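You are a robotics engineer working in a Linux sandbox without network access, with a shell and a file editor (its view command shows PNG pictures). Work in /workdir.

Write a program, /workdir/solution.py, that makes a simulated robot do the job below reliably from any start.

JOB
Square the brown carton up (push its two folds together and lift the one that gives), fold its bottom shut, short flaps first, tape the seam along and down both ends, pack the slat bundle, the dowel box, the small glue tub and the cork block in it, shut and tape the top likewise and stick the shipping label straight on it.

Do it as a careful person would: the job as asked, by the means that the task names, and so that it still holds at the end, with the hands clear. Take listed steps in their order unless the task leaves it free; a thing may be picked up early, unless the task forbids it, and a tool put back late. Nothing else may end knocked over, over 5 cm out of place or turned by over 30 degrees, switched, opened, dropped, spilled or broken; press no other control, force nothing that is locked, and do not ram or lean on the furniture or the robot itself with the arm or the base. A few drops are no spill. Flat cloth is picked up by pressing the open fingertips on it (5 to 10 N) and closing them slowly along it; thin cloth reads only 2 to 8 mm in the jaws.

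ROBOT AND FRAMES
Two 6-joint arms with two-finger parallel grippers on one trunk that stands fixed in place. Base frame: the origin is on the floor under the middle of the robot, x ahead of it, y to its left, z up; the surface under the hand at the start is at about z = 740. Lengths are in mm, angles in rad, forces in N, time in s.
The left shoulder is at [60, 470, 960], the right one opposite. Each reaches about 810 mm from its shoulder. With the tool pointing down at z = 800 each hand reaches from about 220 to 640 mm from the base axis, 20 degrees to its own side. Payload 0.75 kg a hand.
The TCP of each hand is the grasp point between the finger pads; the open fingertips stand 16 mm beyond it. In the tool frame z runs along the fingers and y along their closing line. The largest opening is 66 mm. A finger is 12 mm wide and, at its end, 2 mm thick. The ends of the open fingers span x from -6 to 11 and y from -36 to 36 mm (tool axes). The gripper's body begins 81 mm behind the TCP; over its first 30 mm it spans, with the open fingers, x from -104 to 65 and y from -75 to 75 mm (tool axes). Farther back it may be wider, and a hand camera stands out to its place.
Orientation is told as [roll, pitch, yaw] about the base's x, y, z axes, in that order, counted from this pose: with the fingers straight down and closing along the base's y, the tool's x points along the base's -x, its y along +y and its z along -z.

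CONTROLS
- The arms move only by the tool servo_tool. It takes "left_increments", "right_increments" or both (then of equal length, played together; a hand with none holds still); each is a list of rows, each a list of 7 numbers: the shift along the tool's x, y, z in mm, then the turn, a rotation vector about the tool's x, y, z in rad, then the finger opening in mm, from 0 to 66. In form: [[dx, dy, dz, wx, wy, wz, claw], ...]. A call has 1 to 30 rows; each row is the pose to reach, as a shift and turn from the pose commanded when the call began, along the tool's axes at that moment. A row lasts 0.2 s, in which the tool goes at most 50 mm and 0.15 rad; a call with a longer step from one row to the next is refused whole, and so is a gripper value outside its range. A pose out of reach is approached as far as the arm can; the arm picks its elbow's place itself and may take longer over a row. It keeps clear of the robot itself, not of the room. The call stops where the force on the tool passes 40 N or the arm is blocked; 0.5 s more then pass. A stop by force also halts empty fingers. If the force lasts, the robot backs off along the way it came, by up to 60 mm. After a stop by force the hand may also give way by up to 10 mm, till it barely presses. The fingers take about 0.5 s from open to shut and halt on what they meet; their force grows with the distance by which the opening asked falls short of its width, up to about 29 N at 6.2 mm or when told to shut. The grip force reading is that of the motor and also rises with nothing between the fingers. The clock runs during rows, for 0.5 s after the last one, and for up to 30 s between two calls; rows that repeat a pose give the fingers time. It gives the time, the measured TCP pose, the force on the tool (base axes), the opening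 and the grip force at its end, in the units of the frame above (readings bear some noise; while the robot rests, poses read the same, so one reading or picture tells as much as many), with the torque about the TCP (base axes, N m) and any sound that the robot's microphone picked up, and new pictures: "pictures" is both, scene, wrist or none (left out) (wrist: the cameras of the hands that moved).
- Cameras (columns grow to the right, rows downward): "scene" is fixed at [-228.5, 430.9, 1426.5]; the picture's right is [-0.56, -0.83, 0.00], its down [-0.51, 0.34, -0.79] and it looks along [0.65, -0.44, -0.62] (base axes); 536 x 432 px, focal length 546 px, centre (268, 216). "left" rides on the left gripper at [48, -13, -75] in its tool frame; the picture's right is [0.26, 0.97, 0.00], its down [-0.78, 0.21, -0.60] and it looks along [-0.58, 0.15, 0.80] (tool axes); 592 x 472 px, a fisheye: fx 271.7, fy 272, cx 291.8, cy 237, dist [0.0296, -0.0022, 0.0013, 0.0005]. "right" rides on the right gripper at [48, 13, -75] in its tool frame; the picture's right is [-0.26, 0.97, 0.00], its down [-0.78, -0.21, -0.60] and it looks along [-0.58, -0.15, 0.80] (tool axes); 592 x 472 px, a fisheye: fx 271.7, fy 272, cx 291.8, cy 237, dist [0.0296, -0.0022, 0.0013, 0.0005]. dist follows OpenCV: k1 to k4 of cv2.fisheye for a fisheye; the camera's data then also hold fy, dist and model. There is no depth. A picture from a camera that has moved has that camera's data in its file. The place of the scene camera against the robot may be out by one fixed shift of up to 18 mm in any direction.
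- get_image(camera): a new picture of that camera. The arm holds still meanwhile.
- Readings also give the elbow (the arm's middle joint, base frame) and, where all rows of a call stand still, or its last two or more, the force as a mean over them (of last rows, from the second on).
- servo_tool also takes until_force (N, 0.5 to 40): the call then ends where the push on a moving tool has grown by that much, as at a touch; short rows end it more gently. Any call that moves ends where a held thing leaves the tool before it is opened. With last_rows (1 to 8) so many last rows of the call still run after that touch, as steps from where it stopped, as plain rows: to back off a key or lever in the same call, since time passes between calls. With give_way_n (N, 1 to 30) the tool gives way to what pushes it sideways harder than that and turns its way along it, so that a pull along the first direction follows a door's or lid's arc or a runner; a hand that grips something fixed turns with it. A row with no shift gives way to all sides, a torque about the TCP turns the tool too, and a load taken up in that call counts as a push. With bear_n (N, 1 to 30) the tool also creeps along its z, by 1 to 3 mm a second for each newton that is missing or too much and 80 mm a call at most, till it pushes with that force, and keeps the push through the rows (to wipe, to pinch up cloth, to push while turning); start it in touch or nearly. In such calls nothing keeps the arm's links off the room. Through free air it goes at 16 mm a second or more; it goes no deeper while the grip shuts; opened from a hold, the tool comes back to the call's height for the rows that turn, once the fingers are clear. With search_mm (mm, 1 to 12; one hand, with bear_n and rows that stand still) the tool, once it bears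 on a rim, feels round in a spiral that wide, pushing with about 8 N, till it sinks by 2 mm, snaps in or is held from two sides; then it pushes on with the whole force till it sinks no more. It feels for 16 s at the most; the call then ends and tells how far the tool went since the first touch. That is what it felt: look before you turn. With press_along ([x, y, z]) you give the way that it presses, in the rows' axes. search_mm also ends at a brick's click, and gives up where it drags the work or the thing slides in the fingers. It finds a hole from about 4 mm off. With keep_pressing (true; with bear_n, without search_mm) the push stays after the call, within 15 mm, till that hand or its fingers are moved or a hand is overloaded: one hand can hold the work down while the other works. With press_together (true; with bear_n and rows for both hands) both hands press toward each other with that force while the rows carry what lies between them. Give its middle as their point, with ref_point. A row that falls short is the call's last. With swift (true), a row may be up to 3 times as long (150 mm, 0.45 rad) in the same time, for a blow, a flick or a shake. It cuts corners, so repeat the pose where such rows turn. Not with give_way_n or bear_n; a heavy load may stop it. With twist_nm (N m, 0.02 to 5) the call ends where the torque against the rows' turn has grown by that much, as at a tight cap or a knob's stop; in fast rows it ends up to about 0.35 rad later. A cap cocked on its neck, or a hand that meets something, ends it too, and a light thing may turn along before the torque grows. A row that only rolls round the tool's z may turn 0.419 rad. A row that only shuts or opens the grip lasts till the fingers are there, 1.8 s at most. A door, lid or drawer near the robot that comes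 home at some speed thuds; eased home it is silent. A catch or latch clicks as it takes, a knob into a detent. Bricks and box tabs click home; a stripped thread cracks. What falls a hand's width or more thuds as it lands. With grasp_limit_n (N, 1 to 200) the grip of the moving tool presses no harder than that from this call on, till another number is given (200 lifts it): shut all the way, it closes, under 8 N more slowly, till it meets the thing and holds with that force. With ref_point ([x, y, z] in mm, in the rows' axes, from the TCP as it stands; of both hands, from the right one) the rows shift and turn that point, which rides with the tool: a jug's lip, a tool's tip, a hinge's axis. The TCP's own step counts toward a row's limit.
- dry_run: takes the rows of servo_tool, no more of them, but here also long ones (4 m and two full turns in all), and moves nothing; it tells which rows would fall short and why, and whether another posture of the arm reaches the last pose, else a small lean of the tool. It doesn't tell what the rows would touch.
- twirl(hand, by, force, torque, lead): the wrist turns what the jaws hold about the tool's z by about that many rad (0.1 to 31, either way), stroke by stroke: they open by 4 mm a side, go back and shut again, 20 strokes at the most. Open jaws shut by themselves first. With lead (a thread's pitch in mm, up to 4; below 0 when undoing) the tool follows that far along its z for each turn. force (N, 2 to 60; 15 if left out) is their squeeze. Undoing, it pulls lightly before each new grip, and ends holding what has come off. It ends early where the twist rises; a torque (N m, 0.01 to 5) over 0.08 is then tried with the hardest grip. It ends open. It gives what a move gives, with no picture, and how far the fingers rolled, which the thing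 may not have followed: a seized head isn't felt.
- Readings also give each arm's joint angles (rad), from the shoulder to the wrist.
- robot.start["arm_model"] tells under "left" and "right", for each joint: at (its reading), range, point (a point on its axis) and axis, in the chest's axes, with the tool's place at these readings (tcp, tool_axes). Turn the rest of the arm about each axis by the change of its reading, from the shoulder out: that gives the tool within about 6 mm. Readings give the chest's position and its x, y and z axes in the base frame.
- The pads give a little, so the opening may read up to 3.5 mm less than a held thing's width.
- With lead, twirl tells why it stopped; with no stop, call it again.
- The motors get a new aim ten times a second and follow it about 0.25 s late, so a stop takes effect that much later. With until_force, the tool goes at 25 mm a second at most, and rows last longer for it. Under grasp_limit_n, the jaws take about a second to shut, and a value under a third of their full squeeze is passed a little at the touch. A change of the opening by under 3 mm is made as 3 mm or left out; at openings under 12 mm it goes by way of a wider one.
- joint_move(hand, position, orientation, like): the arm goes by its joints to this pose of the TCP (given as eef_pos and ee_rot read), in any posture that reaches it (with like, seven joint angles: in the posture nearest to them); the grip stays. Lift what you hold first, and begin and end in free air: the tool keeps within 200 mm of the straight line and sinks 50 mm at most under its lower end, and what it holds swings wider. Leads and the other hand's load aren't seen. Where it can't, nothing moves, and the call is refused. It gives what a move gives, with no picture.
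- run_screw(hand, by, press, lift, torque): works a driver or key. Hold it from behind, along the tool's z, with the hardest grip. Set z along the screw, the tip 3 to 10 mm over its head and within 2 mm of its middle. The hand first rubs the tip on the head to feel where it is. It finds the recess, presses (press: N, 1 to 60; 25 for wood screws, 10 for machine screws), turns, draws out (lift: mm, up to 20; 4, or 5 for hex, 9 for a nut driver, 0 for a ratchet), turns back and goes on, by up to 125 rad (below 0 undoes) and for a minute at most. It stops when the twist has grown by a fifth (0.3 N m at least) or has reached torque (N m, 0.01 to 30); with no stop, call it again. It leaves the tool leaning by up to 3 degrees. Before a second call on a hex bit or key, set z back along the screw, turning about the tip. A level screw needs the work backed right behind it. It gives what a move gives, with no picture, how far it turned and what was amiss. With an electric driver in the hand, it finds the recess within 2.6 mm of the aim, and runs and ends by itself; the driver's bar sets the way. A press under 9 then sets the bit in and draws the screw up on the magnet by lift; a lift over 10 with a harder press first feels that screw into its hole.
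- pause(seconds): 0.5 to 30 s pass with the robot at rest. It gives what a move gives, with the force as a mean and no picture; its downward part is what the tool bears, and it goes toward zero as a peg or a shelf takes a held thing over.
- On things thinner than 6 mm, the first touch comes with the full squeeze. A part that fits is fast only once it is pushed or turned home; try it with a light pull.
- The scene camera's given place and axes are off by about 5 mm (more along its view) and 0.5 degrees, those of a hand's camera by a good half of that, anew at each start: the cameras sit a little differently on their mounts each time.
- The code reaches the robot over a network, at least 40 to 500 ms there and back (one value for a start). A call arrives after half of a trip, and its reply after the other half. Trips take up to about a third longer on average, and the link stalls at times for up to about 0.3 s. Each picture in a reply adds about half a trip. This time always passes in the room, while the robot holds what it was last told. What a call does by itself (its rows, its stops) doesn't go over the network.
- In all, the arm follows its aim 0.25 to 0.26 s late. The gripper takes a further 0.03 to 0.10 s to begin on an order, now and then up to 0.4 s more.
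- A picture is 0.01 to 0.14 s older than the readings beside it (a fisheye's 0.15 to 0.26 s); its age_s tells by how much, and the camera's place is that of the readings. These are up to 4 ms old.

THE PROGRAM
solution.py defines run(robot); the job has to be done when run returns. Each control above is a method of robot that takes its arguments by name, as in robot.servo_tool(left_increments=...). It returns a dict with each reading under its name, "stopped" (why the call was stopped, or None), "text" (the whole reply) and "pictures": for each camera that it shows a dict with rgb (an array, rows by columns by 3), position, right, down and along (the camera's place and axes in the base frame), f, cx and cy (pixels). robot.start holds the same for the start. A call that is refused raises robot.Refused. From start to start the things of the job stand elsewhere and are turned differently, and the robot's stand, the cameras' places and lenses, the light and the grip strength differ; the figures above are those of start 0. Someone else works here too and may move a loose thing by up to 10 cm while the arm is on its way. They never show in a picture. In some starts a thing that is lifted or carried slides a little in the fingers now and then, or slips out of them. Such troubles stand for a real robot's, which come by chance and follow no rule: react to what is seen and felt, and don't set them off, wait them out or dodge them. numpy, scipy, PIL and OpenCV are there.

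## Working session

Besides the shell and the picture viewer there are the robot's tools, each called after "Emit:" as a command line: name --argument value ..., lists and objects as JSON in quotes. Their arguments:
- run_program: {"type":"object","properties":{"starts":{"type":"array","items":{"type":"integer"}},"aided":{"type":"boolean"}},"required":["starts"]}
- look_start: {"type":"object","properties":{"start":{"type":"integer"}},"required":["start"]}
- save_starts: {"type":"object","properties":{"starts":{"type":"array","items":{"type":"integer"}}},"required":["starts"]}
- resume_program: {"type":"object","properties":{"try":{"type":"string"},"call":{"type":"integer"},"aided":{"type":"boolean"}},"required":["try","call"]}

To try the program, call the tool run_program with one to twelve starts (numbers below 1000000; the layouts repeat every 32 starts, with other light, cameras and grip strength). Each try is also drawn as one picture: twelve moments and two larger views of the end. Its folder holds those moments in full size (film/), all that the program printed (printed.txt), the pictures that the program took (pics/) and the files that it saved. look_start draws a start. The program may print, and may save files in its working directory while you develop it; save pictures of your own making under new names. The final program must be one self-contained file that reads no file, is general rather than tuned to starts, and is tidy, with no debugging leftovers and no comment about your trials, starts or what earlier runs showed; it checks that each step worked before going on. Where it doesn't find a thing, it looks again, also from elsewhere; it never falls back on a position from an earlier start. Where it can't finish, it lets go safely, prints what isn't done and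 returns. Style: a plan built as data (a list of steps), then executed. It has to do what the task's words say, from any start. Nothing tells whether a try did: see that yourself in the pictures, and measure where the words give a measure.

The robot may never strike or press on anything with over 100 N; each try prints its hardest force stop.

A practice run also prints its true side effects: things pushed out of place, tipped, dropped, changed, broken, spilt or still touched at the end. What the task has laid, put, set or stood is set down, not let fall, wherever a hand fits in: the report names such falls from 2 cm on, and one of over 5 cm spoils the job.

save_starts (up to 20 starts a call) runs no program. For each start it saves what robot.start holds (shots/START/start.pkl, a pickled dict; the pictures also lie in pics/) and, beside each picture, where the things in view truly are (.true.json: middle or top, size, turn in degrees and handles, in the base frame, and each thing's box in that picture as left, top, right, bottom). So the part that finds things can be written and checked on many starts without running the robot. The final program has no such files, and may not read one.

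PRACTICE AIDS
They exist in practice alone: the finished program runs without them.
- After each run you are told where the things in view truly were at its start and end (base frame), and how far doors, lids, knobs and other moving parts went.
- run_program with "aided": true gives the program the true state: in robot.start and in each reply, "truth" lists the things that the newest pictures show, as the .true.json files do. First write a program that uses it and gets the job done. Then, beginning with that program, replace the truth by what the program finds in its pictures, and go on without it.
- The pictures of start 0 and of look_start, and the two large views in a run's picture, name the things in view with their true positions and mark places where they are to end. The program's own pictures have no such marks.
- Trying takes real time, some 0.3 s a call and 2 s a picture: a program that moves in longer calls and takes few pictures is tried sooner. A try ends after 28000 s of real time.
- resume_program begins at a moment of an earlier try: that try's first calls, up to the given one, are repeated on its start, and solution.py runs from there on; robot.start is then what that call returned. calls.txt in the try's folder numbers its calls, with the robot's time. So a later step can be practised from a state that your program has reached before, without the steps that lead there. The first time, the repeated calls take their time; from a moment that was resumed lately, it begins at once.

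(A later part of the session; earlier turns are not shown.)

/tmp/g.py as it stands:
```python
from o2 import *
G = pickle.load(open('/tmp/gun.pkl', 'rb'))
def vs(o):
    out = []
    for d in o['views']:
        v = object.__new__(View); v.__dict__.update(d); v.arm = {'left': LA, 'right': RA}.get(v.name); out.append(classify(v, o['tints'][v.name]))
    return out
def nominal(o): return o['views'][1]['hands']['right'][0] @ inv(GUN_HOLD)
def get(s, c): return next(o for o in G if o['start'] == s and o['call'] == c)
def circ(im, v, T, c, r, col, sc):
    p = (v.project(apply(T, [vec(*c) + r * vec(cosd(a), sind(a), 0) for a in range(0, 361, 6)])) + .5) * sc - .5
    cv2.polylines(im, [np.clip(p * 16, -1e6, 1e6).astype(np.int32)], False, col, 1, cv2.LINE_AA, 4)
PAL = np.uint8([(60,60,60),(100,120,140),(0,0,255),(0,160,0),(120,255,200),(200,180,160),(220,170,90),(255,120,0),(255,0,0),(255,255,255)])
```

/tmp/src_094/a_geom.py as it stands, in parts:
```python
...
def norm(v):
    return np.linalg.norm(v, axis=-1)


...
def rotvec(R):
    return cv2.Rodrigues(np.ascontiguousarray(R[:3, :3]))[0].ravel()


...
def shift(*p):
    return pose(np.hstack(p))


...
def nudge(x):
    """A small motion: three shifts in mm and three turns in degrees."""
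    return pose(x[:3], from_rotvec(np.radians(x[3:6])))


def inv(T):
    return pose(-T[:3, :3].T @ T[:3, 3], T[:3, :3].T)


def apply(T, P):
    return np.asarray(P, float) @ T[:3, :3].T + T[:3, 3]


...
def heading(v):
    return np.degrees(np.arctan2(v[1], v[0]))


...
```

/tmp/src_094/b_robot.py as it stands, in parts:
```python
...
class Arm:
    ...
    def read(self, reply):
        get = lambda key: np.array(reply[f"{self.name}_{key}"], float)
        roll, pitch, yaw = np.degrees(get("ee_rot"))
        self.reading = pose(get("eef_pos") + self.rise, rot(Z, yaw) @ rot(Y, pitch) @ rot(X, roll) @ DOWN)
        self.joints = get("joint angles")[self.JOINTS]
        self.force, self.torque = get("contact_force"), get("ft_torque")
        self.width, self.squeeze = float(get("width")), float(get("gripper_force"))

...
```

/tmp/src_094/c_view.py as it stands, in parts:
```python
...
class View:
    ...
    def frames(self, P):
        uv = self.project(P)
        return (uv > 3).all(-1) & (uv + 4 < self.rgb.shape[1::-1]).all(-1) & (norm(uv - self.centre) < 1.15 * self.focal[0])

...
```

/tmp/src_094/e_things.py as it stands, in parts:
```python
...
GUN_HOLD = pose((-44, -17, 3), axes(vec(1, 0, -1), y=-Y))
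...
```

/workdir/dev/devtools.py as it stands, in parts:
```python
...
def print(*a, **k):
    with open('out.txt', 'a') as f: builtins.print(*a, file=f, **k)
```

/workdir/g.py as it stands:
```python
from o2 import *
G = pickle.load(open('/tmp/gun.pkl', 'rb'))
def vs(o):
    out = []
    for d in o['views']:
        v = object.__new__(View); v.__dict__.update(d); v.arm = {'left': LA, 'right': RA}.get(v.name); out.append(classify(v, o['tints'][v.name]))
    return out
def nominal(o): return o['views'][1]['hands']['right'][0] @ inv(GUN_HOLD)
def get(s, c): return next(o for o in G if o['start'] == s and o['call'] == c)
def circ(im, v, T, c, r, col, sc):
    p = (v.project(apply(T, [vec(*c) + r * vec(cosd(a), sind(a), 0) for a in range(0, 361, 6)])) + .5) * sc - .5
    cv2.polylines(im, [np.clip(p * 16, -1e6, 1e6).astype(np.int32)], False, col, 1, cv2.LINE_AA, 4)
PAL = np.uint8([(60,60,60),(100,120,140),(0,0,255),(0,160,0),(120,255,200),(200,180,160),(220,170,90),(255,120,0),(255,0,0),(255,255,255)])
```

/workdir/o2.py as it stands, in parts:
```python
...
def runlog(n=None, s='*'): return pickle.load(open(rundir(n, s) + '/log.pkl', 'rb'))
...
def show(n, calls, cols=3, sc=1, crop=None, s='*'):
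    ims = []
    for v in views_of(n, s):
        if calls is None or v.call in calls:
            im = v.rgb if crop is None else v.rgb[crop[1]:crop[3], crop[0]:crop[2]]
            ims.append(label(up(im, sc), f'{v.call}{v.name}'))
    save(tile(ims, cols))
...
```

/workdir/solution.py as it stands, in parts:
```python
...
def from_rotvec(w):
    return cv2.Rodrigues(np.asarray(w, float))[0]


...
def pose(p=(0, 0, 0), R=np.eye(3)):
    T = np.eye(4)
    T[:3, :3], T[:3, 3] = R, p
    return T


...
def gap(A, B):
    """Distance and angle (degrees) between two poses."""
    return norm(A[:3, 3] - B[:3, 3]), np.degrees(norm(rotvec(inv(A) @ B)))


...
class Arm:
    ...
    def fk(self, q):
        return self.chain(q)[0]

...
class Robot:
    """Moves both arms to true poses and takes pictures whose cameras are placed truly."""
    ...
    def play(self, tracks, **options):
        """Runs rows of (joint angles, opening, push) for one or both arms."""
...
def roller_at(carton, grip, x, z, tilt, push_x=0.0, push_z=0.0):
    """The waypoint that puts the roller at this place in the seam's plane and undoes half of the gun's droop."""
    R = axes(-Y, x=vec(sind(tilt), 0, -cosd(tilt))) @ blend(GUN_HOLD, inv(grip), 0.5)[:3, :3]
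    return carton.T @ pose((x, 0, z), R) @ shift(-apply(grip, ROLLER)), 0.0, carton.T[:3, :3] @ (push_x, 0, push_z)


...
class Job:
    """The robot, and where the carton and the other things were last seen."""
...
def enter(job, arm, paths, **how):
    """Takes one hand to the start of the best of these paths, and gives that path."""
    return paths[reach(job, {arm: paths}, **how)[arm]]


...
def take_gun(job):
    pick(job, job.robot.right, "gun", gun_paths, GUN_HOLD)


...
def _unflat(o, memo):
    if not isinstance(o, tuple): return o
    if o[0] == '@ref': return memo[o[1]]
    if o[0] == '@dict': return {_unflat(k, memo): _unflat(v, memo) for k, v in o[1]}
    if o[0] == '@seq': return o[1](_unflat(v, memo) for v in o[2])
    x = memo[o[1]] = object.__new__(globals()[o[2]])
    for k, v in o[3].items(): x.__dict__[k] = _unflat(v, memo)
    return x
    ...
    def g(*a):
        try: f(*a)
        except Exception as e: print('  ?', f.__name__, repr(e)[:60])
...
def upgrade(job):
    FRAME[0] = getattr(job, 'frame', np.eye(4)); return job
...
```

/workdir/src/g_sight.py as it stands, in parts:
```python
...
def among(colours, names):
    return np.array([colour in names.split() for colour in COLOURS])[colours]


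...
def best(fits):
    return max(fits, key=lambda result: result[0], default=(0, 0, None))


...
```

View /workdir/v/a.png

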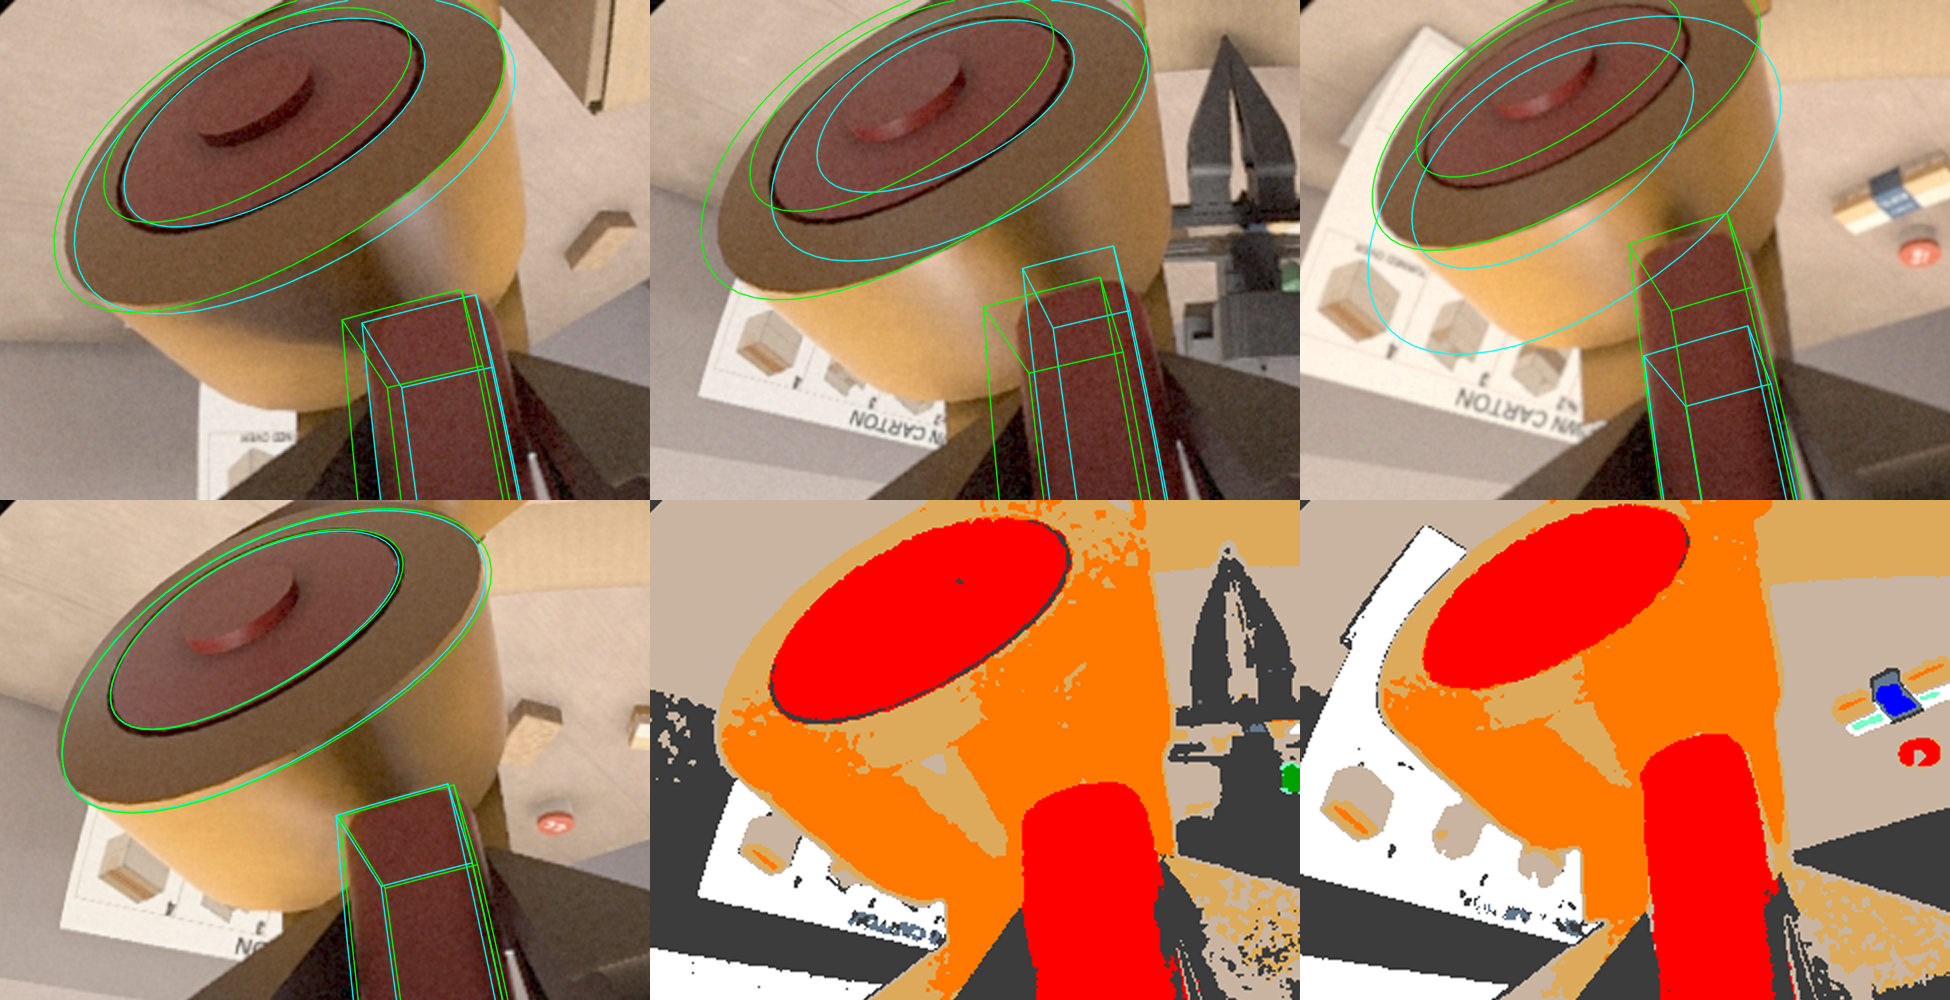

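```bash
cd /workdir; cat > /tmp/a.py <<'EOF'
from g import *
import time
def fit_gun(view, tool, grip, rad=37, h=27):
    def misses(x, rays):
        disc = inv(tool @ nudge(x) @ grip @ shift(35, 8, h))
        eye, ways = apply(disc, view.eye), rays @ disc[:3, :3].T
        return np.r_[norm(eye - ways * eye[2] / ways[:, 2:]) - rad, x / (10, 1.5, 10, 2, 10, 2)]
    fits = []
    for outline in cv2.findContours(np.uint8(among(view.colours, "red")), cv2.RETR_EXTERNAL, cv2.CHAIN_APPROX_NONE)[0]:
        rays = view.rays(outline[::5, 0])
        rays = rays[view.frames(view.eye + rays)]
        if len(rays) > 30:
            fit = least_squares(misses, np.zeros(6), loss="cauchy", args=[rays], max_nfev=30)
            share = np.mean(abs(fit.fun[:-6]) < 1.2)
            fits.append((share, share, tool @ nudge(fit.x) @ grip))
    return best(fits)
E = []; t = time.time()
for o in G:
    v = vs(o)[1]; tool = o['views'][1]['hands']['right'][0]
    _, share, T = fit_gun(v, tool, inv(GUN_HOLD), float(sys.argv[1]), float(sys.argv[2]))
    if T is None: print('none', o['start'], o['call']); continue
    D = inv(nominal(o)) @ T; r = np.degrees(rotvec(D)); e = D[:3, 3] - o['true']
    E.append(np.r_[o['start'], share, e, r - o['r'], r, o['d'] - o['true']])
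E = np.array(E); print(time.time() - t)
for s in np.unique(E[:, 0]):
    k = E[E[:, 0] == s]; print(int(s), len(k), 'min share', k[:, 1].min().round(2), 'e', k[:, 2:5].mean(0).round(1), k[:, 2:5].std(0).round(1), 'dr', k[:, 5:8].mean(0).round(1), k[:, 6].std().round(1), 'r', k[:, 8:11].mean(0).round(1), 'old', k[:, 11:].mean(0).round(1), k[:, 11:].std(0).round(1))
EOF
./py /tmp/a.py 37 27
```

```text
17.47010040283203
96 5 min share 1.0 e [-75.7  -5.5  65.6] [10.   2.4 10.4] dr [  0.3 -24.2  -2. ] 19.4 r [  1.5 -21.9  -1.8] old [ 0.8  1.  -1.4] [0.7 0.9 0.8]
97 13 min share 1.0 e [-78.   -3.2  65.5] [11.8  2.7  8.4] dr [  0.5 -25.5  -1.3] 15.0 r [  0.5 -16.8  -0.8] old [ 1.5  1.5 -1.8] [0.7 1.2 1. ]
98 12 min share 1.0 e [-70.2  -5.8  56.2] [12.1  5.5  4.1] dr [  0.5 -25.   -1.7] 16.4 r [  0.6 -24.3  -0.8] old [ 0.7 -0.6  0.6] [0.6 0.5 1. ]
99 12 min share 1.0 e [-71.   -5.2  62.2] [15.3  2.5  3.3] dr [  0.4 -36.7  -2.3] 20.2 r [  1.3 -32.6  -1.5] old [1.  1.  0.2] [0.9 0.6 1.1]
100 11 min share 1.0 e [-73.   -2.2  61.5] [10.6  5.8  3.9] dr [  0.1 -26.2  -1. ] 17.8 r [  0.6 -24.   -0.8] old [ 2.1  2.4 -1.1] [1.1 1.8 0.9]
103 1 min share 1.0 e [-62.5  -2.7  55.5] [0. 0. 0.] dr [  1.2 -50.1  -1.7] 0.0 r [  1.2 -49.4  -1.3] old [ 1.  0. -3.] [0. 0. 0.]
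106 14 min share 1.0 e [-73.8  -3.1  68. ] [12.2  1.8  5.9] dr [  1.1 -35.   -1.6] 18.2 r [  0.8 -23.9  -1.2] old [1.5 0.9 0.1] [1.3 0.7 1.6]
115 10 min share 1.0 e [-74.1  -4.6  57.2] [9.  3.  4.7] dr [  0.5 -22.3  -1.9] 12.5 r [  0.6 -19.2  -0.9] old [ 1.   0.8 -1. ] [1.  0.9 0.8]
116 8 min share 1.0 e [-74.4  -3.1  60. ] [8.4 2.4 2.8] dr [ -0.4 -21.8  -1.4] 12.3 r [  0.5 -19.5  -0.7] old [ 0.6  1.2 -0.9] [1.  0.7 0.8]
117 11 min share 1.0 e [-78.8  -2.4  67.5] [11.5  1.8  7.3] dr [  0.4 -29.4  -1.2] 20.0 r [  0.4 -16.8  -0.7] old [ 0.5  0.3 -1.3] [0.8 0.9 0.7]
125 24 min share 1.0 e [-80.7  -2.3  67.6] [13.3  2.4  4.9] dr [  0.8 -39.3  -0.3] 19.5 r [  1.1 -28.9  -1.4] old [-4.8  1.  -3.3] [7.  1.6 2.7]
126 22 min share 1.0 e [-73.3  -3.3  62.7] [9.7 3.5 6.9] dr [ -0.1 -30.6   0.5] 16.8 r [  0.2 -22.7  -0.3] old [ 11.8  -1.  -14.5] [7.  1.5 7.5]
```

```bash
cd /workdir; python3 - <<'EOF'
s=open('/tmp/a.py').read()
s=s.replace("""        return np.r_[norm(eye - ways * eye[2] / ways[:, 2:]) - rad, x / (10, 1.5, 10, 2, 10, 2)]""","""        far = -eye[2] / ways[:, 2]
        return np.r_[(norm(eye + ways * far[:, None]) - rad) * 120 / abs(far), x / (10, 1.5, 10, 2, 10, 2)]""").replace('loss="cauchy"','loss="soft_l1"')
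open('/tmp/a.py','w').write(s)
EOF
./py /tmp/a.py 37 27
```

```text
17.426796674728394
96 5 min share 1.0 e [-16.5  -0.6   9.5] [35.6  2.  23.9] dr [-1.  -4.2  0.5] 8.1 r [ 0.2 -1.9  0.7] old [ 0.8  1.  -1.4] [0.7 0.9 0.8]
97 13 min share 0.78 e [-30.2   0.3  17.9] [42.3  1.2 27.2] dr [  0.1 -14.8   0.2] 19.6 r [ 0.1 -6.1  0.7] old [ 1.5  1.5 -1.8] [0.7 1.2 1. ]
98 12 min share 0.98 e [-11.5   0.1   5.6] [32.3  0.9 17.9] dr [ 0.  -5.1  0.4] 11.4 r [ 0.1 -4.4  1.2] old [ 0.7 -0.6  0.6] [0.6 0.5 1. ]
99 12 min share 0.95 e [ 2.9  1.5 -2.1] [0.9 0.9 0.9] dr [-0.7 -0.9  0.4] 0.5 r [0.2 3.2 1.1] old [1.  1.  0.2] [0.9 0.6 1.1]
100 11 min share 0.92 e [-11.3   2.9   4.6] [33.2  1.5 18.9] dr [-0.4 -7.8  1.1] 13.7 r [ 0.2 -5.6  1.3] old [ 2.1  2.4 -1.1] [1.1 1.8 0.9]
103 1 min share 1.0 e [ 2.2  0.5 -5.1] [0. 0. 0.] dr [ 0.1 -0.4  0.9] 0.0 r [0.1 0.3 1.3] old [ 1.  0. -3.] [0. 0. 0.]
106 14 min share 0.95 e [ 2.9  1.1 -1.8] [1.2 0.9 1.4] dr [ 0.2 -0.5  1. ] 0.8 r [-0.1 10.7  1.4] old [1.5 0.9 0.1] [1.3 0.7 1.6]
115 10 min share 0.97 e [-5.7  1.1  1.5] [23.7  1.1 14. ] dr [ 0.3 -4.4  0.4] 11.0 r [ 0.4 -1.3  1.4] old [ 1.   0.8 -1. ] [1.  0.9 0.8]
116 8 min share 0.97 e [ 0.7  1.2 -1.9] [0.5 0.6 0.9] dr [-0.7  0.3  0.6] 0.8 r [0.1 2.6 1.3] old [ 0.6  1.2 -0.9] [1.  0.7 0.8]
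117 11 min share 0.97 e [-14.7  -0.    7.2] [32.1  1.1 20.3] dr [ 0.2 -8.7  0.2] 16.4 r [0.2 3.9 0.7] old [ 0.5  0.3 -1.3] [0.8 0.9 0.7]
125 24 min share 0.96 e [-11.6   0.3   3.2] [32.2  1.3 20.5] dr [-0.2 -5.6  1.5] 11.6 r [0.2 4.8 0.3] old [-4.8  1.  -3.3] [7.  1.6 2.7]
126 22 min share 0.92 e [-11.6  -1.    2. ] [30.1  1.2 20.3] dr [-0.4 -4.   1.8] 11.2 r [-0.1  3.9  1. ] old [ 11.8  -1.  -14.5] [7.  1.5 7.5]
```

```bash
cd /workdir; sed -i 's/fits.append((share, share, /fits.append((-fit.cost \/ len(rays), share, /' /tmp/a.py; ./py /tmp/a.py 37 27;  ./py /tmp/a.py 36.5 26.5 | cut -c1-110
```

```text
18.056164264678955
96 5 min share 1.0 e [ 1.6  0.3 -2.5] [0.7 0.6 0.5] dr [-1.1 -0.4  1.3] 0.6 r [0.1 1.9 1.4] old [ 0.8  1.  -1.4] [0.7 0.9 0.8]
97 13 min share 0.78 e [-2.8  1.   1.4] [20.   1.1 17. ] dr [ 0.  -4.6  0.9] 13.5 r [-0.   4.1  1.4] old [ 1.5  1.5 -1.8] [0.7 1.2 1. ]
98 12 min share 0.94 e [ 3.   0.6 -2.2] [1.3 0.7 0.9] dr [-0.  -0.5  0.7] 0.6 r [0.1 0.2 1.6] old [ 0.7 -0.6  0.6] [0.6 0.5 1. ]
99 12 min share 0.95 e [ 2.9  1.5 -2.1] [0.9 0.9 0.9] dr [-0.7 -0.9  0.4] 0.5 r [0.2 3.2 1.1] old [1.  1.  0.2] [0.9 0.6 1.1]
100 11 min share 0.92 e [ 4.4  3.1 -4. ] [0.9 1.4 0.7] dr [-0.3 -1.   1.2] 1.0 r [0.2 1.1 1.5] old [ 2.1  2.4 -1.1] [1.1 1.8 0.9]
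103 1 min share 1.0 e [ 2.2  0.5 -5.1] [0. 0. 0.] dr [ 0.1 -0.4  0.9] 0.0 r [0.1 0.3 1.3] old [ 1.  0. -3.] [0. 0. 0.]
106 14 min share 0.95 e [ 2.9  1.1 -1.8] [1.2 0.9 1.4] dr [ 0.2 -0.5  1. ] 0.8 r [-0.1 10.7  1.4] old [1.5 0.9 0.1] [1.3 0.7 1.6]
115 10 min share 0.97 e [ 2.3  1.4 -3.1] [1.3 0.6 1.3] dr [ 0.2 -0.8  0.6] 0.9 r [0.3 2.2 1.6] old [ 1.   0.8 -1. ] [1.  0.9 0.8]
116 8 min share 0.97 e [ 0.7  1.2 -1.9] [0.5 0.6 0.9] dr [-0.7  0.3  0.6] 0.8 r [0.1 2.6 1.3] old [ 0.6  1.2 -0.9] [1.  0.7 0.8]
117 11 min share 0.97 e [ 0.3  0.4 -2.3] [1.1 0.5 0.7] dr [ 0.4 -0.9  0.6] 0.6 r [ 0.5 11.7  1.1] old [ 0.5  0.3 -1.3] [0.8 0.9 0.7]
125 24 min share 0.96 e [ 0.5  0.6 -4.6] [1.  0.9 1.5] dr [-0.3 -1.6  1.7] 3.1 r [0.  8.8 0.5] old [-4.8  1.  -3.3] [7.  1.6 2.7]
126 22 min share 0.91 e [ 0.6 -0.9 -5.9] [1.  1.2 1.7] dr [-0.4  0.3  1.9] 1.6 r [-0.   8.2  1.1] old [ 11.8  -1.  -14.5] [7.  1.5 7.5]
19.042637586593628
96 5 min share 1.0 e [ 0.2 -0.1 -1. ] [0.7 0.6 0.5] dr [-1.1 -0.4  0.9] 0.6 r [0.1 1.9 1.1] old [ 0.8  1.  -1.
97 13 min share 0.78 e [-4.5  0.7  3.2] [21.2  1.1 17.8] dr [ 0.  -3.9  0.6] 11.1 r [-0.   4.7  1.1] old [ 1.5
98 12 min share 0.94 e [ 1.7  0.2 -0.9] [1.3 0.7 0.8] dr [ 0.  -0.5  0.4] 0.6 r [0.1 0.2 1.3] old [ 0.7 -0.6  
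99 12 min share 0.95 e [ 1.5  1.1 -0.6] [0.9 0.9 0.9] dr [-0.7 -0.9  0. ] 0.5 r [0.2 3.2 0.8] old [1.  1.  0.2
100 11 min share 0.92 e [ 3.   2.8 -2.6] [0.9 1.4 0.7] dr [-0.3 -1.1  1. ] 1.0 r [0.3 1.1 1.2] old [ 2.1  2.4 
103 1 min share 1.0 e [ 0.8  0.2 -3.6] [0. 0. 0.] dr [ 0.1 -0.4  0.6] 0.0 r [0.1 0.3 1. ] old [ 1.  0. -3.] [0
106 14 min share 0.95 e [ 1.6  0.7 -0.2] [1.2 0.9 1.4] dr [ 0.2 -0.5  0.6] 0.8 r [-0.1 10.7  1. ] old [1.5 0.9
115 10 min share 0.97 e [ 0.9  1.  -1.7] [1.3 0.6 1.3] dr [ 0.2 -0.8  0.3] 0.9 r [0.3 2.2 1.3] old [ 1.   0.8 
116 8 min share 0.97 e [-0.7  0.9 -0.5] [0.5 0.6 0.8] dr [-0.7  0.3  0.3] 0.8 r [0.1 2.6 1. ] old [ 0.6  1.2 -
117 11 min share 0.97 e [-1.   0.1 -0.7] [1.  0.5 0.7] dr [ 0.4 -1.   0.3] 0.6 r [ 0.4 11.7  0.8] old [ 0.5  0
125 24 min share 0.96 e [-1.   0.3 -3. ] [1.  0.9 1.5] dr [-0.3 -1.6  1.4] 3.1 r [-0.   8.8  0.2] old [-4.8  1
126 22 min share 0.91 e [-0.8 -1.2 -4.3] [1.  1.2 1.7] dr [-0.4  0.3  1.6] 1.6 r [-0.1  8.2  0.8] old [ 11.8  
```

```bash
cd /workdir; cat > /tmp/a.py <<'EOF'
from o2 import *
for k, c, d in runlog(95, 116):
    if k == 'play' and (711 <= c <= 719 or 793 <= c <= 799):
        for n, x in d.items(): print(c, n, len(x['rows']), x['q0'], x['rows'][-1], 'q', x['q'], 'trim', x['trim'])
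    if k == 'carton' and 690 < c < 700: print(c, d['got']['T'][:3, 3], heading(d['got']['T'][:, 0]))
EOF
./py /tmp/a.py; A=1 SKIP=s,G,L,grip,down,in,P python3 f.py 95 116 | sed 's/.*<cork/</' | cut -c1-1500
```

```text
691 [392.64 -53.56 788.67] -40.18772033269064
697 [393.01 -53.22 788.49] -40.33172400295623
711 right 2 [-0.12  0.68  1.83  1.43  0.62  0.97] [-0.12  0.68  1.83  1.43  0.62  0.97] q [-0.12  0.68  1.84  1.44  0.62  0.96] trim [ 0.   -0.    0.01  0.01 -0.   -0.01]
712 right 2 [-0.12  0.68  1.83  1.43  0.62  0.97] [-0.12  0.68  1.83  1.43  0.62  0.97] q [-0.12  0.68  1.84  1.44  0.62  0.96] trim [ 0. -0.  0.  0. -0. -0.]
713 right 7 [-0.12  0.68  1.83  1.43  0.62  0.97] [-0.12  0.68  1.83  1.43  0.62  0.97] q [-0.12  0.68  1.84  1.43  0.62  0.97] trim [ 0. -0.  0.  0. -0. -0.]
714 right 12 [-0.12  0.68  1.83  1.43  0.62  0.97] [-0.12  0.42  1.82  1.09  0.7   1.39] q [-0.12  0.42  1.83  1.09  0.7   1.39] trim [ 0. -0.  0.  0. -0. -0.]
716 right 36 [-0.12  0.42  1.82  1.09  0.7   1.39] [ 0.28  0.2   1.42  0.73  0.92 -0.82] q [ 0.28  0.2   1.42  0.72  0.92 -0.82] trim [ 0. -0.  0.  0. -0. -0.]
718 left 6 [ 1.13  0.52  1.65 -0.42  0.53  0.74] [ 1.13  0.52  1.65 -0.42  0.53  0.74] q [ 1.13  0.5   1.65 -0.42  0.53  0.74] trim [0. 0. 0. 0. 0. 0.]
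718 right 6 [ 0.28  0.2   1.42  0.72  0.92 -0.82] [ 0.28  0.2   1.42  0.72  0.92 -0.82] q [ 0.28  0.2   1.42  0.72  0.93 -0.82] trim [0. 0. 0. 0. 0. 0.]
719 left 3 [ 1.13  0.52  1.65 -0.42  0.53  0.74] [ 1.13  0.52  1.65 -0.42  0.53  0.74] q [ 1.13  0.5   1.65 -0.42  0.53  0.74] trim [0. 0. 0. 0. 0. 0.]
793 right 2 [-0.13  0.69  1.81  1.41  0.62  0.98] [-0.13  0.69  1.81  1.41  0.62  0.98] q [-0.14  0.68  1.82  1.4   0.63  0.98] trim [-0.   -0.01 -0.   -0.01  0.    0.  ]
794 right 7 [-0.13  0.69  1.81  1.41  0.62  0.98] [-0.13  0.69  1.81  1.41  0.62  0.98] q [-0.14  0.68  1.82  1.41  0.63  0.97] trim [-0.   -0.01 -0.   -0.01  0.    0.  ]
795 right 12 [-0.13  0.69  1.81  1.41  0.62  0.98] [-0.13  0.43  1.8   1.08  0.71  1.4 ] q [-0.14  0.43  1.8   1.07  0.72  1.4 ] trim [-0.   -0.01 -0.   -0.01  0.    0.  ]
797 right 36 [-0.13  0.43  1.8   1.08  0.71  1.4 ] [ 0.28  0.2   1.43  0.73  0.91 -0.82] q [ 0.29  0.2   1.43  0.71  0.91 -0.82] trim [-0.   -0.01 -0.   -0.01  0.    0.  ]
799 left 6 [ 1.13  0.5   1.67 -0.44  0.54  0.76] [ 1.13  0.5   1.67 -0.44  0.54  0.76] q [ 1.14  0.47  1.69 -0.43  0.53  0.76] trim [-0.   -0.01  0.02  0.01 -0.01 -0.  ]
799 right 6 [ 0.29  0.2   1.43  0.71  0.91 -0.82] [ 0.29  0.2   1.43  0.71  0.91 -0.82] q [ 0.29  0.2   1.43  0.71  0.91 -0.82] trim [0. 0. 0. 0. 0. 0.]

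==095_start116
< 604>; pick 19.9 r2; C#612 230 0.58 386 33 790 y-27 c92 1 -2 -1 2 e2.8; C#618 194 0.57 389 -18 789 y-30 c90 1 -1 -1 2 e1.9; C#625 272 0.62 390 -65 790 y-33 c92 0 -1 -1 2 e2.9; <slide_to_work 625>; pick 6.3 l0 r1; C#635 267 0.60 391 -65 790 y-32 c92 -1 -1 -1 0 e2.4; C#641 230 0.70 391 -64 789 y-32 c92 -1 97 -1 55 e2.5; <fold_short_flaps 641>; pick 5.5 l0; C#646 296 0.73 391 -63 789 y-32 c92 -1 97 -1 55 e2.5; C#652 144 0.66 390 -61 789 y-33 c92 -1 97 38 95 e2.2; C#656 275 0.71 394 -53 788 y-40 c92 -1 97 11 67 e1.0; <tuck_front_flap 656>; pick 16.2 l0; C#662 276 0.67 393 -54 789 y-40 c92 -1 98 11 67 e1.3; C#668 69 0.60 395 -53 788 y-40 c91 34 80 13 94 e1.4; pick 19.5 r1; ! 672 stopped left hand: the held thing left the tool; C#679 46 0.56 394 -53 789 y-40 c91 34 80 14 94 e1.5; C#684 50 0.61 394 -52 789 y-39 c89 36 90 90 90 e2.1; <fold_front_flap 685>; pick 18.0 l0; C#691 218 0.69 393 -54 789 y-40 c91 17 91 91 89 e1.8; C#697 199 0.76 393 -53 788 y-40 c91 92 90 87 90 e1.5; <fold_back_flap 697>; pick 7.5 r0; pick 20.0 r0; REFUSED 716 servo_tool row 1 steps farther than a row can; nothing moved 0; Trying to shut and tape the top: row 1 steps farther than a row can; nothing moved.; pick 20.0 l0; C#732 1420 0.76 389 -48 789 y-40 c92 53 89 53 87 e1.3; <start_afresh 735>; pick 10.0 r0; <put_back 748>; pick 19.5 r1; C#755 375 0.79 388 -47 790 y-40 c91 53 89 53 87 e2.6; C#760 332 0.78 388 -47 789 y-40 c91 52 90 92 90 e2.6; <fold_front_flap 760>; pick 18.2 l0; C#766 272 0.76 389 -47 789 y
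```

```bash
cd /workdir; ls runs/095_start116/*.pkl | tail -22 | xargs -n1 basename | tr '\n' ' '; grep CK runs/095_start116/out.txt | tail -8; cat > rp.py <<'EOF'
"""helpers to replay a checkpoint kinematically with the real play()"""
import sys, glob, os, builtins
exec(compile(open('/workdir/solution.py').read(), 'solution.py', 'exec'))
print = builtins.print; os.chdir('/tmp'); DRY = True
def load(run, s, call):
    for f in glob.glob(f'/workdir/runs/{run:03d}_start{s}/ck_*.pkl'):
        st, c, t, name = pickle.load(open(f, 'rb'))
        if c == call: return upgrade(_unflat(pickle.loads(st), {}))
def fake(self, control, **a):
    for arm in self.arms:
        rows = a.get(arm.name + '_increments')
        if rows:
            P = [np.eye(4)] + [pose(r[:3], from_rotvec(r[3:6])) for r in rows]; g = np.array([gap(p, q) for p, q in zip(P, P[1:])])
            print(arm.name, len(rows), g[0].round(1), g.max(0).round(1), arm.q)
        arm.joints = arm.q - arm.offset; arm.reading = arm.fk(arm.joints)
        if 'grasp_limit_n' in a: arm.width = 21
    return dict(text='', stopped=None)
Robot.call = fake; Robot.look = lambda *a: None
Job.observe = lambda s, *e, **k: s.carton; Job.spot = lambda *a, **k: True; Job.glance = lambda *a, **k: []; Job.see_grip = lambda s, arm: s.held[arm][1]
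EOF
cat > /tmp/a.py <<'EOF'
exec(open('/workdir/rp.py').read())
job = load(95, 116, 697); take_gun(job); right = job.robot.right
outline = [(145, -8, -9), (130, 72, 0), (35, 59, 10)]
enter(job, right, [[roller_at(job.carton, job.held[right][1], *place) for place in outline]])
EOF
./py /tmp/a.py
```

```text
ck_1359.1_328.pkl ck_1377.9_312.pkl ck_1447.1_375.pkl ck_1478.5_567.pkl ck_1498.5_323.pkl ck_1517.1_307.pkl ck_245.8_375.pkl ck_319.6_269.pkl ck_439.4_336.pkl ck_502.5_374.pkl ck_543.2_444.pkl ck_597.8_328.pkl ck_616.1_320.pkl ck_78.4_372.pkl ck_804.2_443.pkl ck_826.2_562.pkl ck_842.0_534.pkl ck_853.6_376.pkl ck_901.5_316.pkl ck_918.1_375.pkl ck_964.6_378.pkl log.pkl CK 9.2 fold_short_flaps call 641 t=1264
CK 9.3 tuck_front_flap call 656 t=1307
CK 9.4 fold_front_flap call 685 t=1359
CK 9.5 fold_back_flap call 697 t=1378
CK 9.-1 start_afresh call 735 t=1447
CK 9.0 put_back call 748 t=1478
CK 9.4 fold_front_flap call 760 t=1498
CK 9.5 fold_back_flap call 772 t=1517
  pick 7.5 r0
right 21 [22.3  5. ] [22.3  5. ] [ 0.28  0.33  2.16  0.28 -0.3   0.52]Traceback (most recent call last):
  File "/tmp/a.py", line 2, in <module>
    job = load(95, 116, 697); take_gun(job); right = job.robot.right
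                              ~~~~~~~~^^^^^
  File "solution.py", line 1998, in take_gun
  File "solution.py", line 1950, in pick
  File "solution.py", line 1549, in enter
  File "solution.py", line 1540, in reach
  File "solution.py", line 733, in travel
  File "solution.py", line 414, in flip
Failure: the right wrist has not flipped
```

```bash
cd /workdir; python3 - <<'EOF'
s=open('rp.py').read()
s=s.replace("        arm.joints = arm.q - arm.offset;", "        if a.get('hand') == arm.name: arm.q = np.delete(a['like'], 2)\n        arm.joints = arm.q - arm.offset;")
open('rp.py','w').write(s)
EOF
./py /tmp/a.py
```

```text
  pick 7.5 r0
right 21 [22.3  5. ] [22.3  5. ] [ 0.28  0.33  2.16  0.28 -0.3   0.52]
right 9 [8.8 4.8] [10.2  4.8] [0.08 0.34 2.05 0.66 0.35 0.73]
right 15 [4.  4.7] [7.3 4.7] [-0.12  0.41  1.83  1.09  0.7   1.4 ]
right 1 [0. 0.] [0. 0.] [-0.12  0.41  1.83  1.09  0.7   1.4 ]
right 9 [17.3  0.7] [17.3  0.7] [-0.12  0.6   1.85  1.34  0.63  1.09]
right 5 [8.9 0.3] [10.2  0.3] [-0.12  0.68  1.84  1.43  0.62  0.97]
right 7 [0. 0.] [0. 0.] [-0.12  0.68  1.84  1.43  0.62  0.97]
  grip gun 21 15.8 [-0.  0.  0.]
right 12 [23.  1.] [23.  1.] [-0.12  0.41  1.83  1.09  0.7   1.4 ]
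  pick 20.0 r0
right 30 [12.5  5.8] [12.5  5.8] [ 0.21  0.24  1.49  0.79  0.88 -0.45]
right 6 [8.4 4.8] [8.4 4.8] [ 0.28  0.2   1.42  0.72  0.92 -0.82]
right 5 [50.6  3.3] [50.6  3.3] [ 0.37  0.38  1.59  0.8   0.65 -0.96]
```

```bash
cd /workdir; for s in 115 106 116; do A=1 SKIP=s,G,L,grip,down,in,P,F,found,rise python3 f.py 95 $s | sed 's/.*<make_room/</; s/<stand_up.*//; s/the readings are from after the stop//g' | cut -c1-1800; done; grep -h "passed its" runs/095_start115/out.txt runs/095_start106/out.txt | cut -c1-150
```

```text
==095_start115
< 73>; pick 18.3 l0 r3; C#81 136 0.49 310 -111 746 y-98 c2 -1 0 0 0 e0.7; touch 0.9 3.2; contact 1.3 19.9; ! 87 row 15 left hand: the force on the tool passed its limit at 40 N ; stop #87 l 384 85 756 err 45.2 -5.8 1 0.3 2 -3.1 F 2 -1 2 w 0.0 24.9; stop #87 r 360 -265 770 err 67.4 -4.7 -3.7 -0.5 0.4 0.1 F 4 2 -2 w 66.0 0.0; Trying to square the carton up: row 15 left hand: the force on the tool passed its limit at 40 N ; the commanded pose is now the measured one.; pick 20.0 l0; pick 20.0 r0; C#107 2602 0.63 367 -107 746 y-94 c3 0 0 0 0 e0.2; <start_afresh 110>; slide 210; pick 16.6 l0 r0; C#116 104 0.45 367 -108 746 y-94 c3 0 0 0 0 e0.6; touch 0.7 1.4; contact -1.2 20.6; C#131 99 0.47 369 -99 759 y-94 c12 1 0 0 0 e0.5; R 95 3 -4 8; -1 1 0; 355 -232 820 y-92 c93 0 0 0 0; C#142 212 0.56 356 -252 818 y-94 c85 1 0 0 0 e0.7; <square_up 142>; <keep_room 145>; pick -0.7 l17; C#153 407 0.67 356 -252 818 y-94 c84 0 -1 -1 0 e1.2; C#160 323 0.67 393 -60 901 y-33 c84 1 -1 -2 1 e1.7; C#167 413 0.65 392 -66 862 y-33 c83 0 -1 -2 1 e0.7; 

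==095_start106
< 71>; pick 18.4 l0 r0; C#78 3 0.36 317 -1 746 y-96 c2 0 0 1 0 e1.0; touch -0.8 -0.7; contact 0.8 19.2; ! 86 row 10 left hand: the force on the tool passed its limit at 40 N ; stop #86 l 365 198 754 err 26.9 -3.4 -0.3 0.5 2.3 -3.1 F 4 1 3 w 0.0 17.8; stop #86 r 350 -153 767 err 48 -3.5 -3 -0.2 0.5 0.3 F 4 3 -1 w 65.9 0.5; Trying to square the carton up: row 10 left hand: the force on the tool passed its limit at 40 N ; the commanded pose is now the measured one.; pick 20.0 l0; pick 20.0 r0; C#104 2582 0.59 354 6 746 y-92 c2 1 0 2 1 e0.6; <start_afresh 107>; slide 210; pick 16.0 l0 r0; C#113 176 0.48 354 6 746 y-92 c2 1 1 3 0 e0.6; touch -0.5 -0.7; contact 1.4 19.6; C#124 127 0.46 353 17 759 y-93 c12 1 0 0 0 e1.1; R 95 2 -2 3; 0 0 1; 349 -117 822 y-92 c93 0 0 0 0; C#135 306 0.59 349 -140 818 y-92 c83 1 0 1 0 e1.3; <square_up 135>; <keep_room 138>; pick 2.3 l8; C#149 163 0.55 349 -140 819 y-92 c84 2 0 -1 0 e0.9; C#155 274 0.59 394 -56 902 y-33 c84 0 0 -1 1 e1.6; C#162 348 0.60 394 -67 862 y-33 c84 -1 0 -1 1 e1.1; 

==095_start116
< 121>; pick 19.4 l0 r3; C#129 151 0.46 335 -40 747 y-105 c2 -1 0 1 -1 e1.1; touch 0.5 2.9; contact 0.3 19.3; ! 136 row 8 left hand: the force on the tool passed its limit at 43 N ; stop #136 l 402 152 755 err 13.6 -3.9 0.9 0.6 2.9 -3 F 4 -2 4 w 0.0 18.4; stop #136 r 332 -193 767 err 33.6 -6.5 -5.6 -0.7 0.7 -0.6 F 6 3 -3 w 65.7 0.1; Trying to square the carton up: row 8 left hand: the force on the tool passed its limit at 43 N ; the commanded pose is now the measured one.; pick 20.0 l0; pick 20.0 r0; C#155 2549 0.57 362 -36 747 y-101 c2 -1 1 0 -1 e1.6; <start_afresh 158>; slide 130; pick 16.9 l0 r3; C#167 197 0.48 363 -38 746 y-101 c2 -1 2 -1 -2 e1.0; touch 0.8 2.8; contact 0.5 19.8; C#180 191 0.49 362 -28 760 y-101 c12 0 -1 -1 0 e1.8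; R 95 3 -1 3; -1 2 0; 351 -81 820 y-99 c94 0 0 0 0; C#191 313 0.58 350 -102 819 y-100 c84 -1 0 0 0 e0.9; <square_up 191>; <keep_room 194>; pick 8.4 l8; C#205 115 0.52 349 -102 820 y-100 c84 1 0 -1 0 e2.1; C#211 296 0.59 391 -60 907 y-33 c83 0 0 -1 0 e2.1; C#218 343 0.60 393 -66 864 y-33 c83 -1 0 0 0 e2.4; 
  ! 87 stopped in row 15 (left hand): the force on the tool passed its limit at 40 N (the readings are from after the stop)
Trying to square the carton up: stopped in row 15 (left hand): the force on the tool passed its limit at 40 N (the readings are from after the stop); 
  ! 86 stopped in row 10 (left hand): the force on the tool passed its limit at 40 N (the readings are from after the stop)
Trying to square the carton up: stopped in row 10 (left hand): the force on the tool passed its limit at 40 N (the readings are from after the stop); 
```

```bash
cd /workdir; A=1 SKIP=s,G,in,P,F,found,rise,C python3 f.py 95 116 | sed 's/.*<tub 531/</; s/<cork 604.*//; s/the readings are from after the stop//g' | cut -c1-1800; grep -n "cork" runs/095_start116/out.txt | head -5; rm -f v/a.png; ./py -c "
from o2 import *
show(95, [540,541,543,544], 2, s=116)
for k, c, d in runlog(95, 116):
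    if k == 'play' and 536 <= c <= 549:
        for n, x in d.items(): print(c, n, len(x['rows']), x['aim'][:3,3], (x['now']-x['aim'])[:3,3], x['aim'][:3,2], x['q'], x['force'])
"
```

```text
==095_start116
<>; L#533 cork 0 0.00 586 208 754 y-82 e -1 -1 0 y-0; pick 20.0 l0; L#537 cork 65 0.72 588 208 753 y-81 e 2 -1 -1 y1; L#539 cork 65 0.71 588 208 753 y-81 e 2 -1 -1 y0; pick 7.0 l10; L#542 cork 59 0.73 587 207 753 y-81 e 1 -1 -1 y1; ! 547 row 2 left hand: the force on the tool passed its limit at 41 N ; stop #547 l 595 199 793 err 10.5 -4.6 26.3 -1.5 -2.6 1 F -2 1 4 w 65.7 0.1; stop #547 r 375 -420 1027 err 2.3 2.8 7.7 0.4 -1.4 -0.2 F -0 -0 -0 w 31.9 0.1; Trying to pack the cork block: row 2 left hand: the force on the tool passed its limit at 41 N ; the commanded pose is now the measured one.; pick 20.0 l0; pick 20.0 r0; L#570 feeder 16 0.41 327 -475 815 y-99 e 0 -1 0 y-3; L#570 cork 66 0.70 567 151 754 y-83 e 1 0 0 y-1; L#570 gun 146 0.77 581 -372 770 y47; <start_afresh 570>; L#573 cork 67 0.69 568 151 753 y-83 e 1 0 -1 y-1; L#575 cork 66 0.69 568 151 753 y-83 e 1 0 -1 y-1; pick 10.0 l0; L#579 cork 55 0.70 567 151 753 y-83 e 1 -1 -1 y-0; gr cork 49.4 8.6 0.8 -2.7 0.8; pick 4.8 l0; pick 5.3 l0; down -1 -2 1 | -1 -1 0; 
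1:  F leaflet 0.43  F carton 0.63  F gun 0.72  F feeder 0.41  F slat 0.65  F dowel 0.73  F tub 0.86  F cork 0.66 edge 200.0
3:  found gun 0.8 feeder 0.6 slat 0.4 dowel 0.6 tub 0.2 cork 0.2
43:  L#158 cork 62 0.66 588 209 753 y-81 e 1 0 -1 y0
61:  L#194 cork 1 0.35 587 201 757 y-78 e 1 -7 3 y4
138:  L#397 cork 71 0.72 586 208 754 y-82 e -1 -1 0 y-0
540 left 10 [585.6  203.49 840.9 ] [2.24 0.19 1.5 ] [ 0.25 -0.36 -0.9 ] [ 0.39  0.72  1.28  0.35  0.78 -1.1 ] [-9.3  3.1  2.3]
543 left 6 [584.71 203.31 794.26] [ 1.24  0.78 -0.16] [ 0.26 -0.36 -0.9 ] [ 0.39  0.79  1.32  0.39  0.67 -1.15] [ 1.8 -0.5  3. ]
544 left 5 [584.75 203.29 766.25] [ 8.85 -3.52 24.91] [ 0.26 -0.36 -0.9 ] [ 0.39  0.81  1.31  0.42  0.63 -1.17] [-10.8   5.5  20.2]
545 left 2 [584.75 203.29 766.25] [10.05 -4.7  24.97] [ 0.26 -0.36 -0.9 ] [ 0.39  0.81  1.31  0.43  0.61 -1.19] [-2.9  2.3 31.6]
546 left 2 [584.75 203.29 766.25] [10.51 -4.67 24.47] [ 0.26 -0.36 -0.9 ] [ 0.39  0.81  1.31  0.42  0.6  -1.16] [-1.2  3.2 39.9]
```

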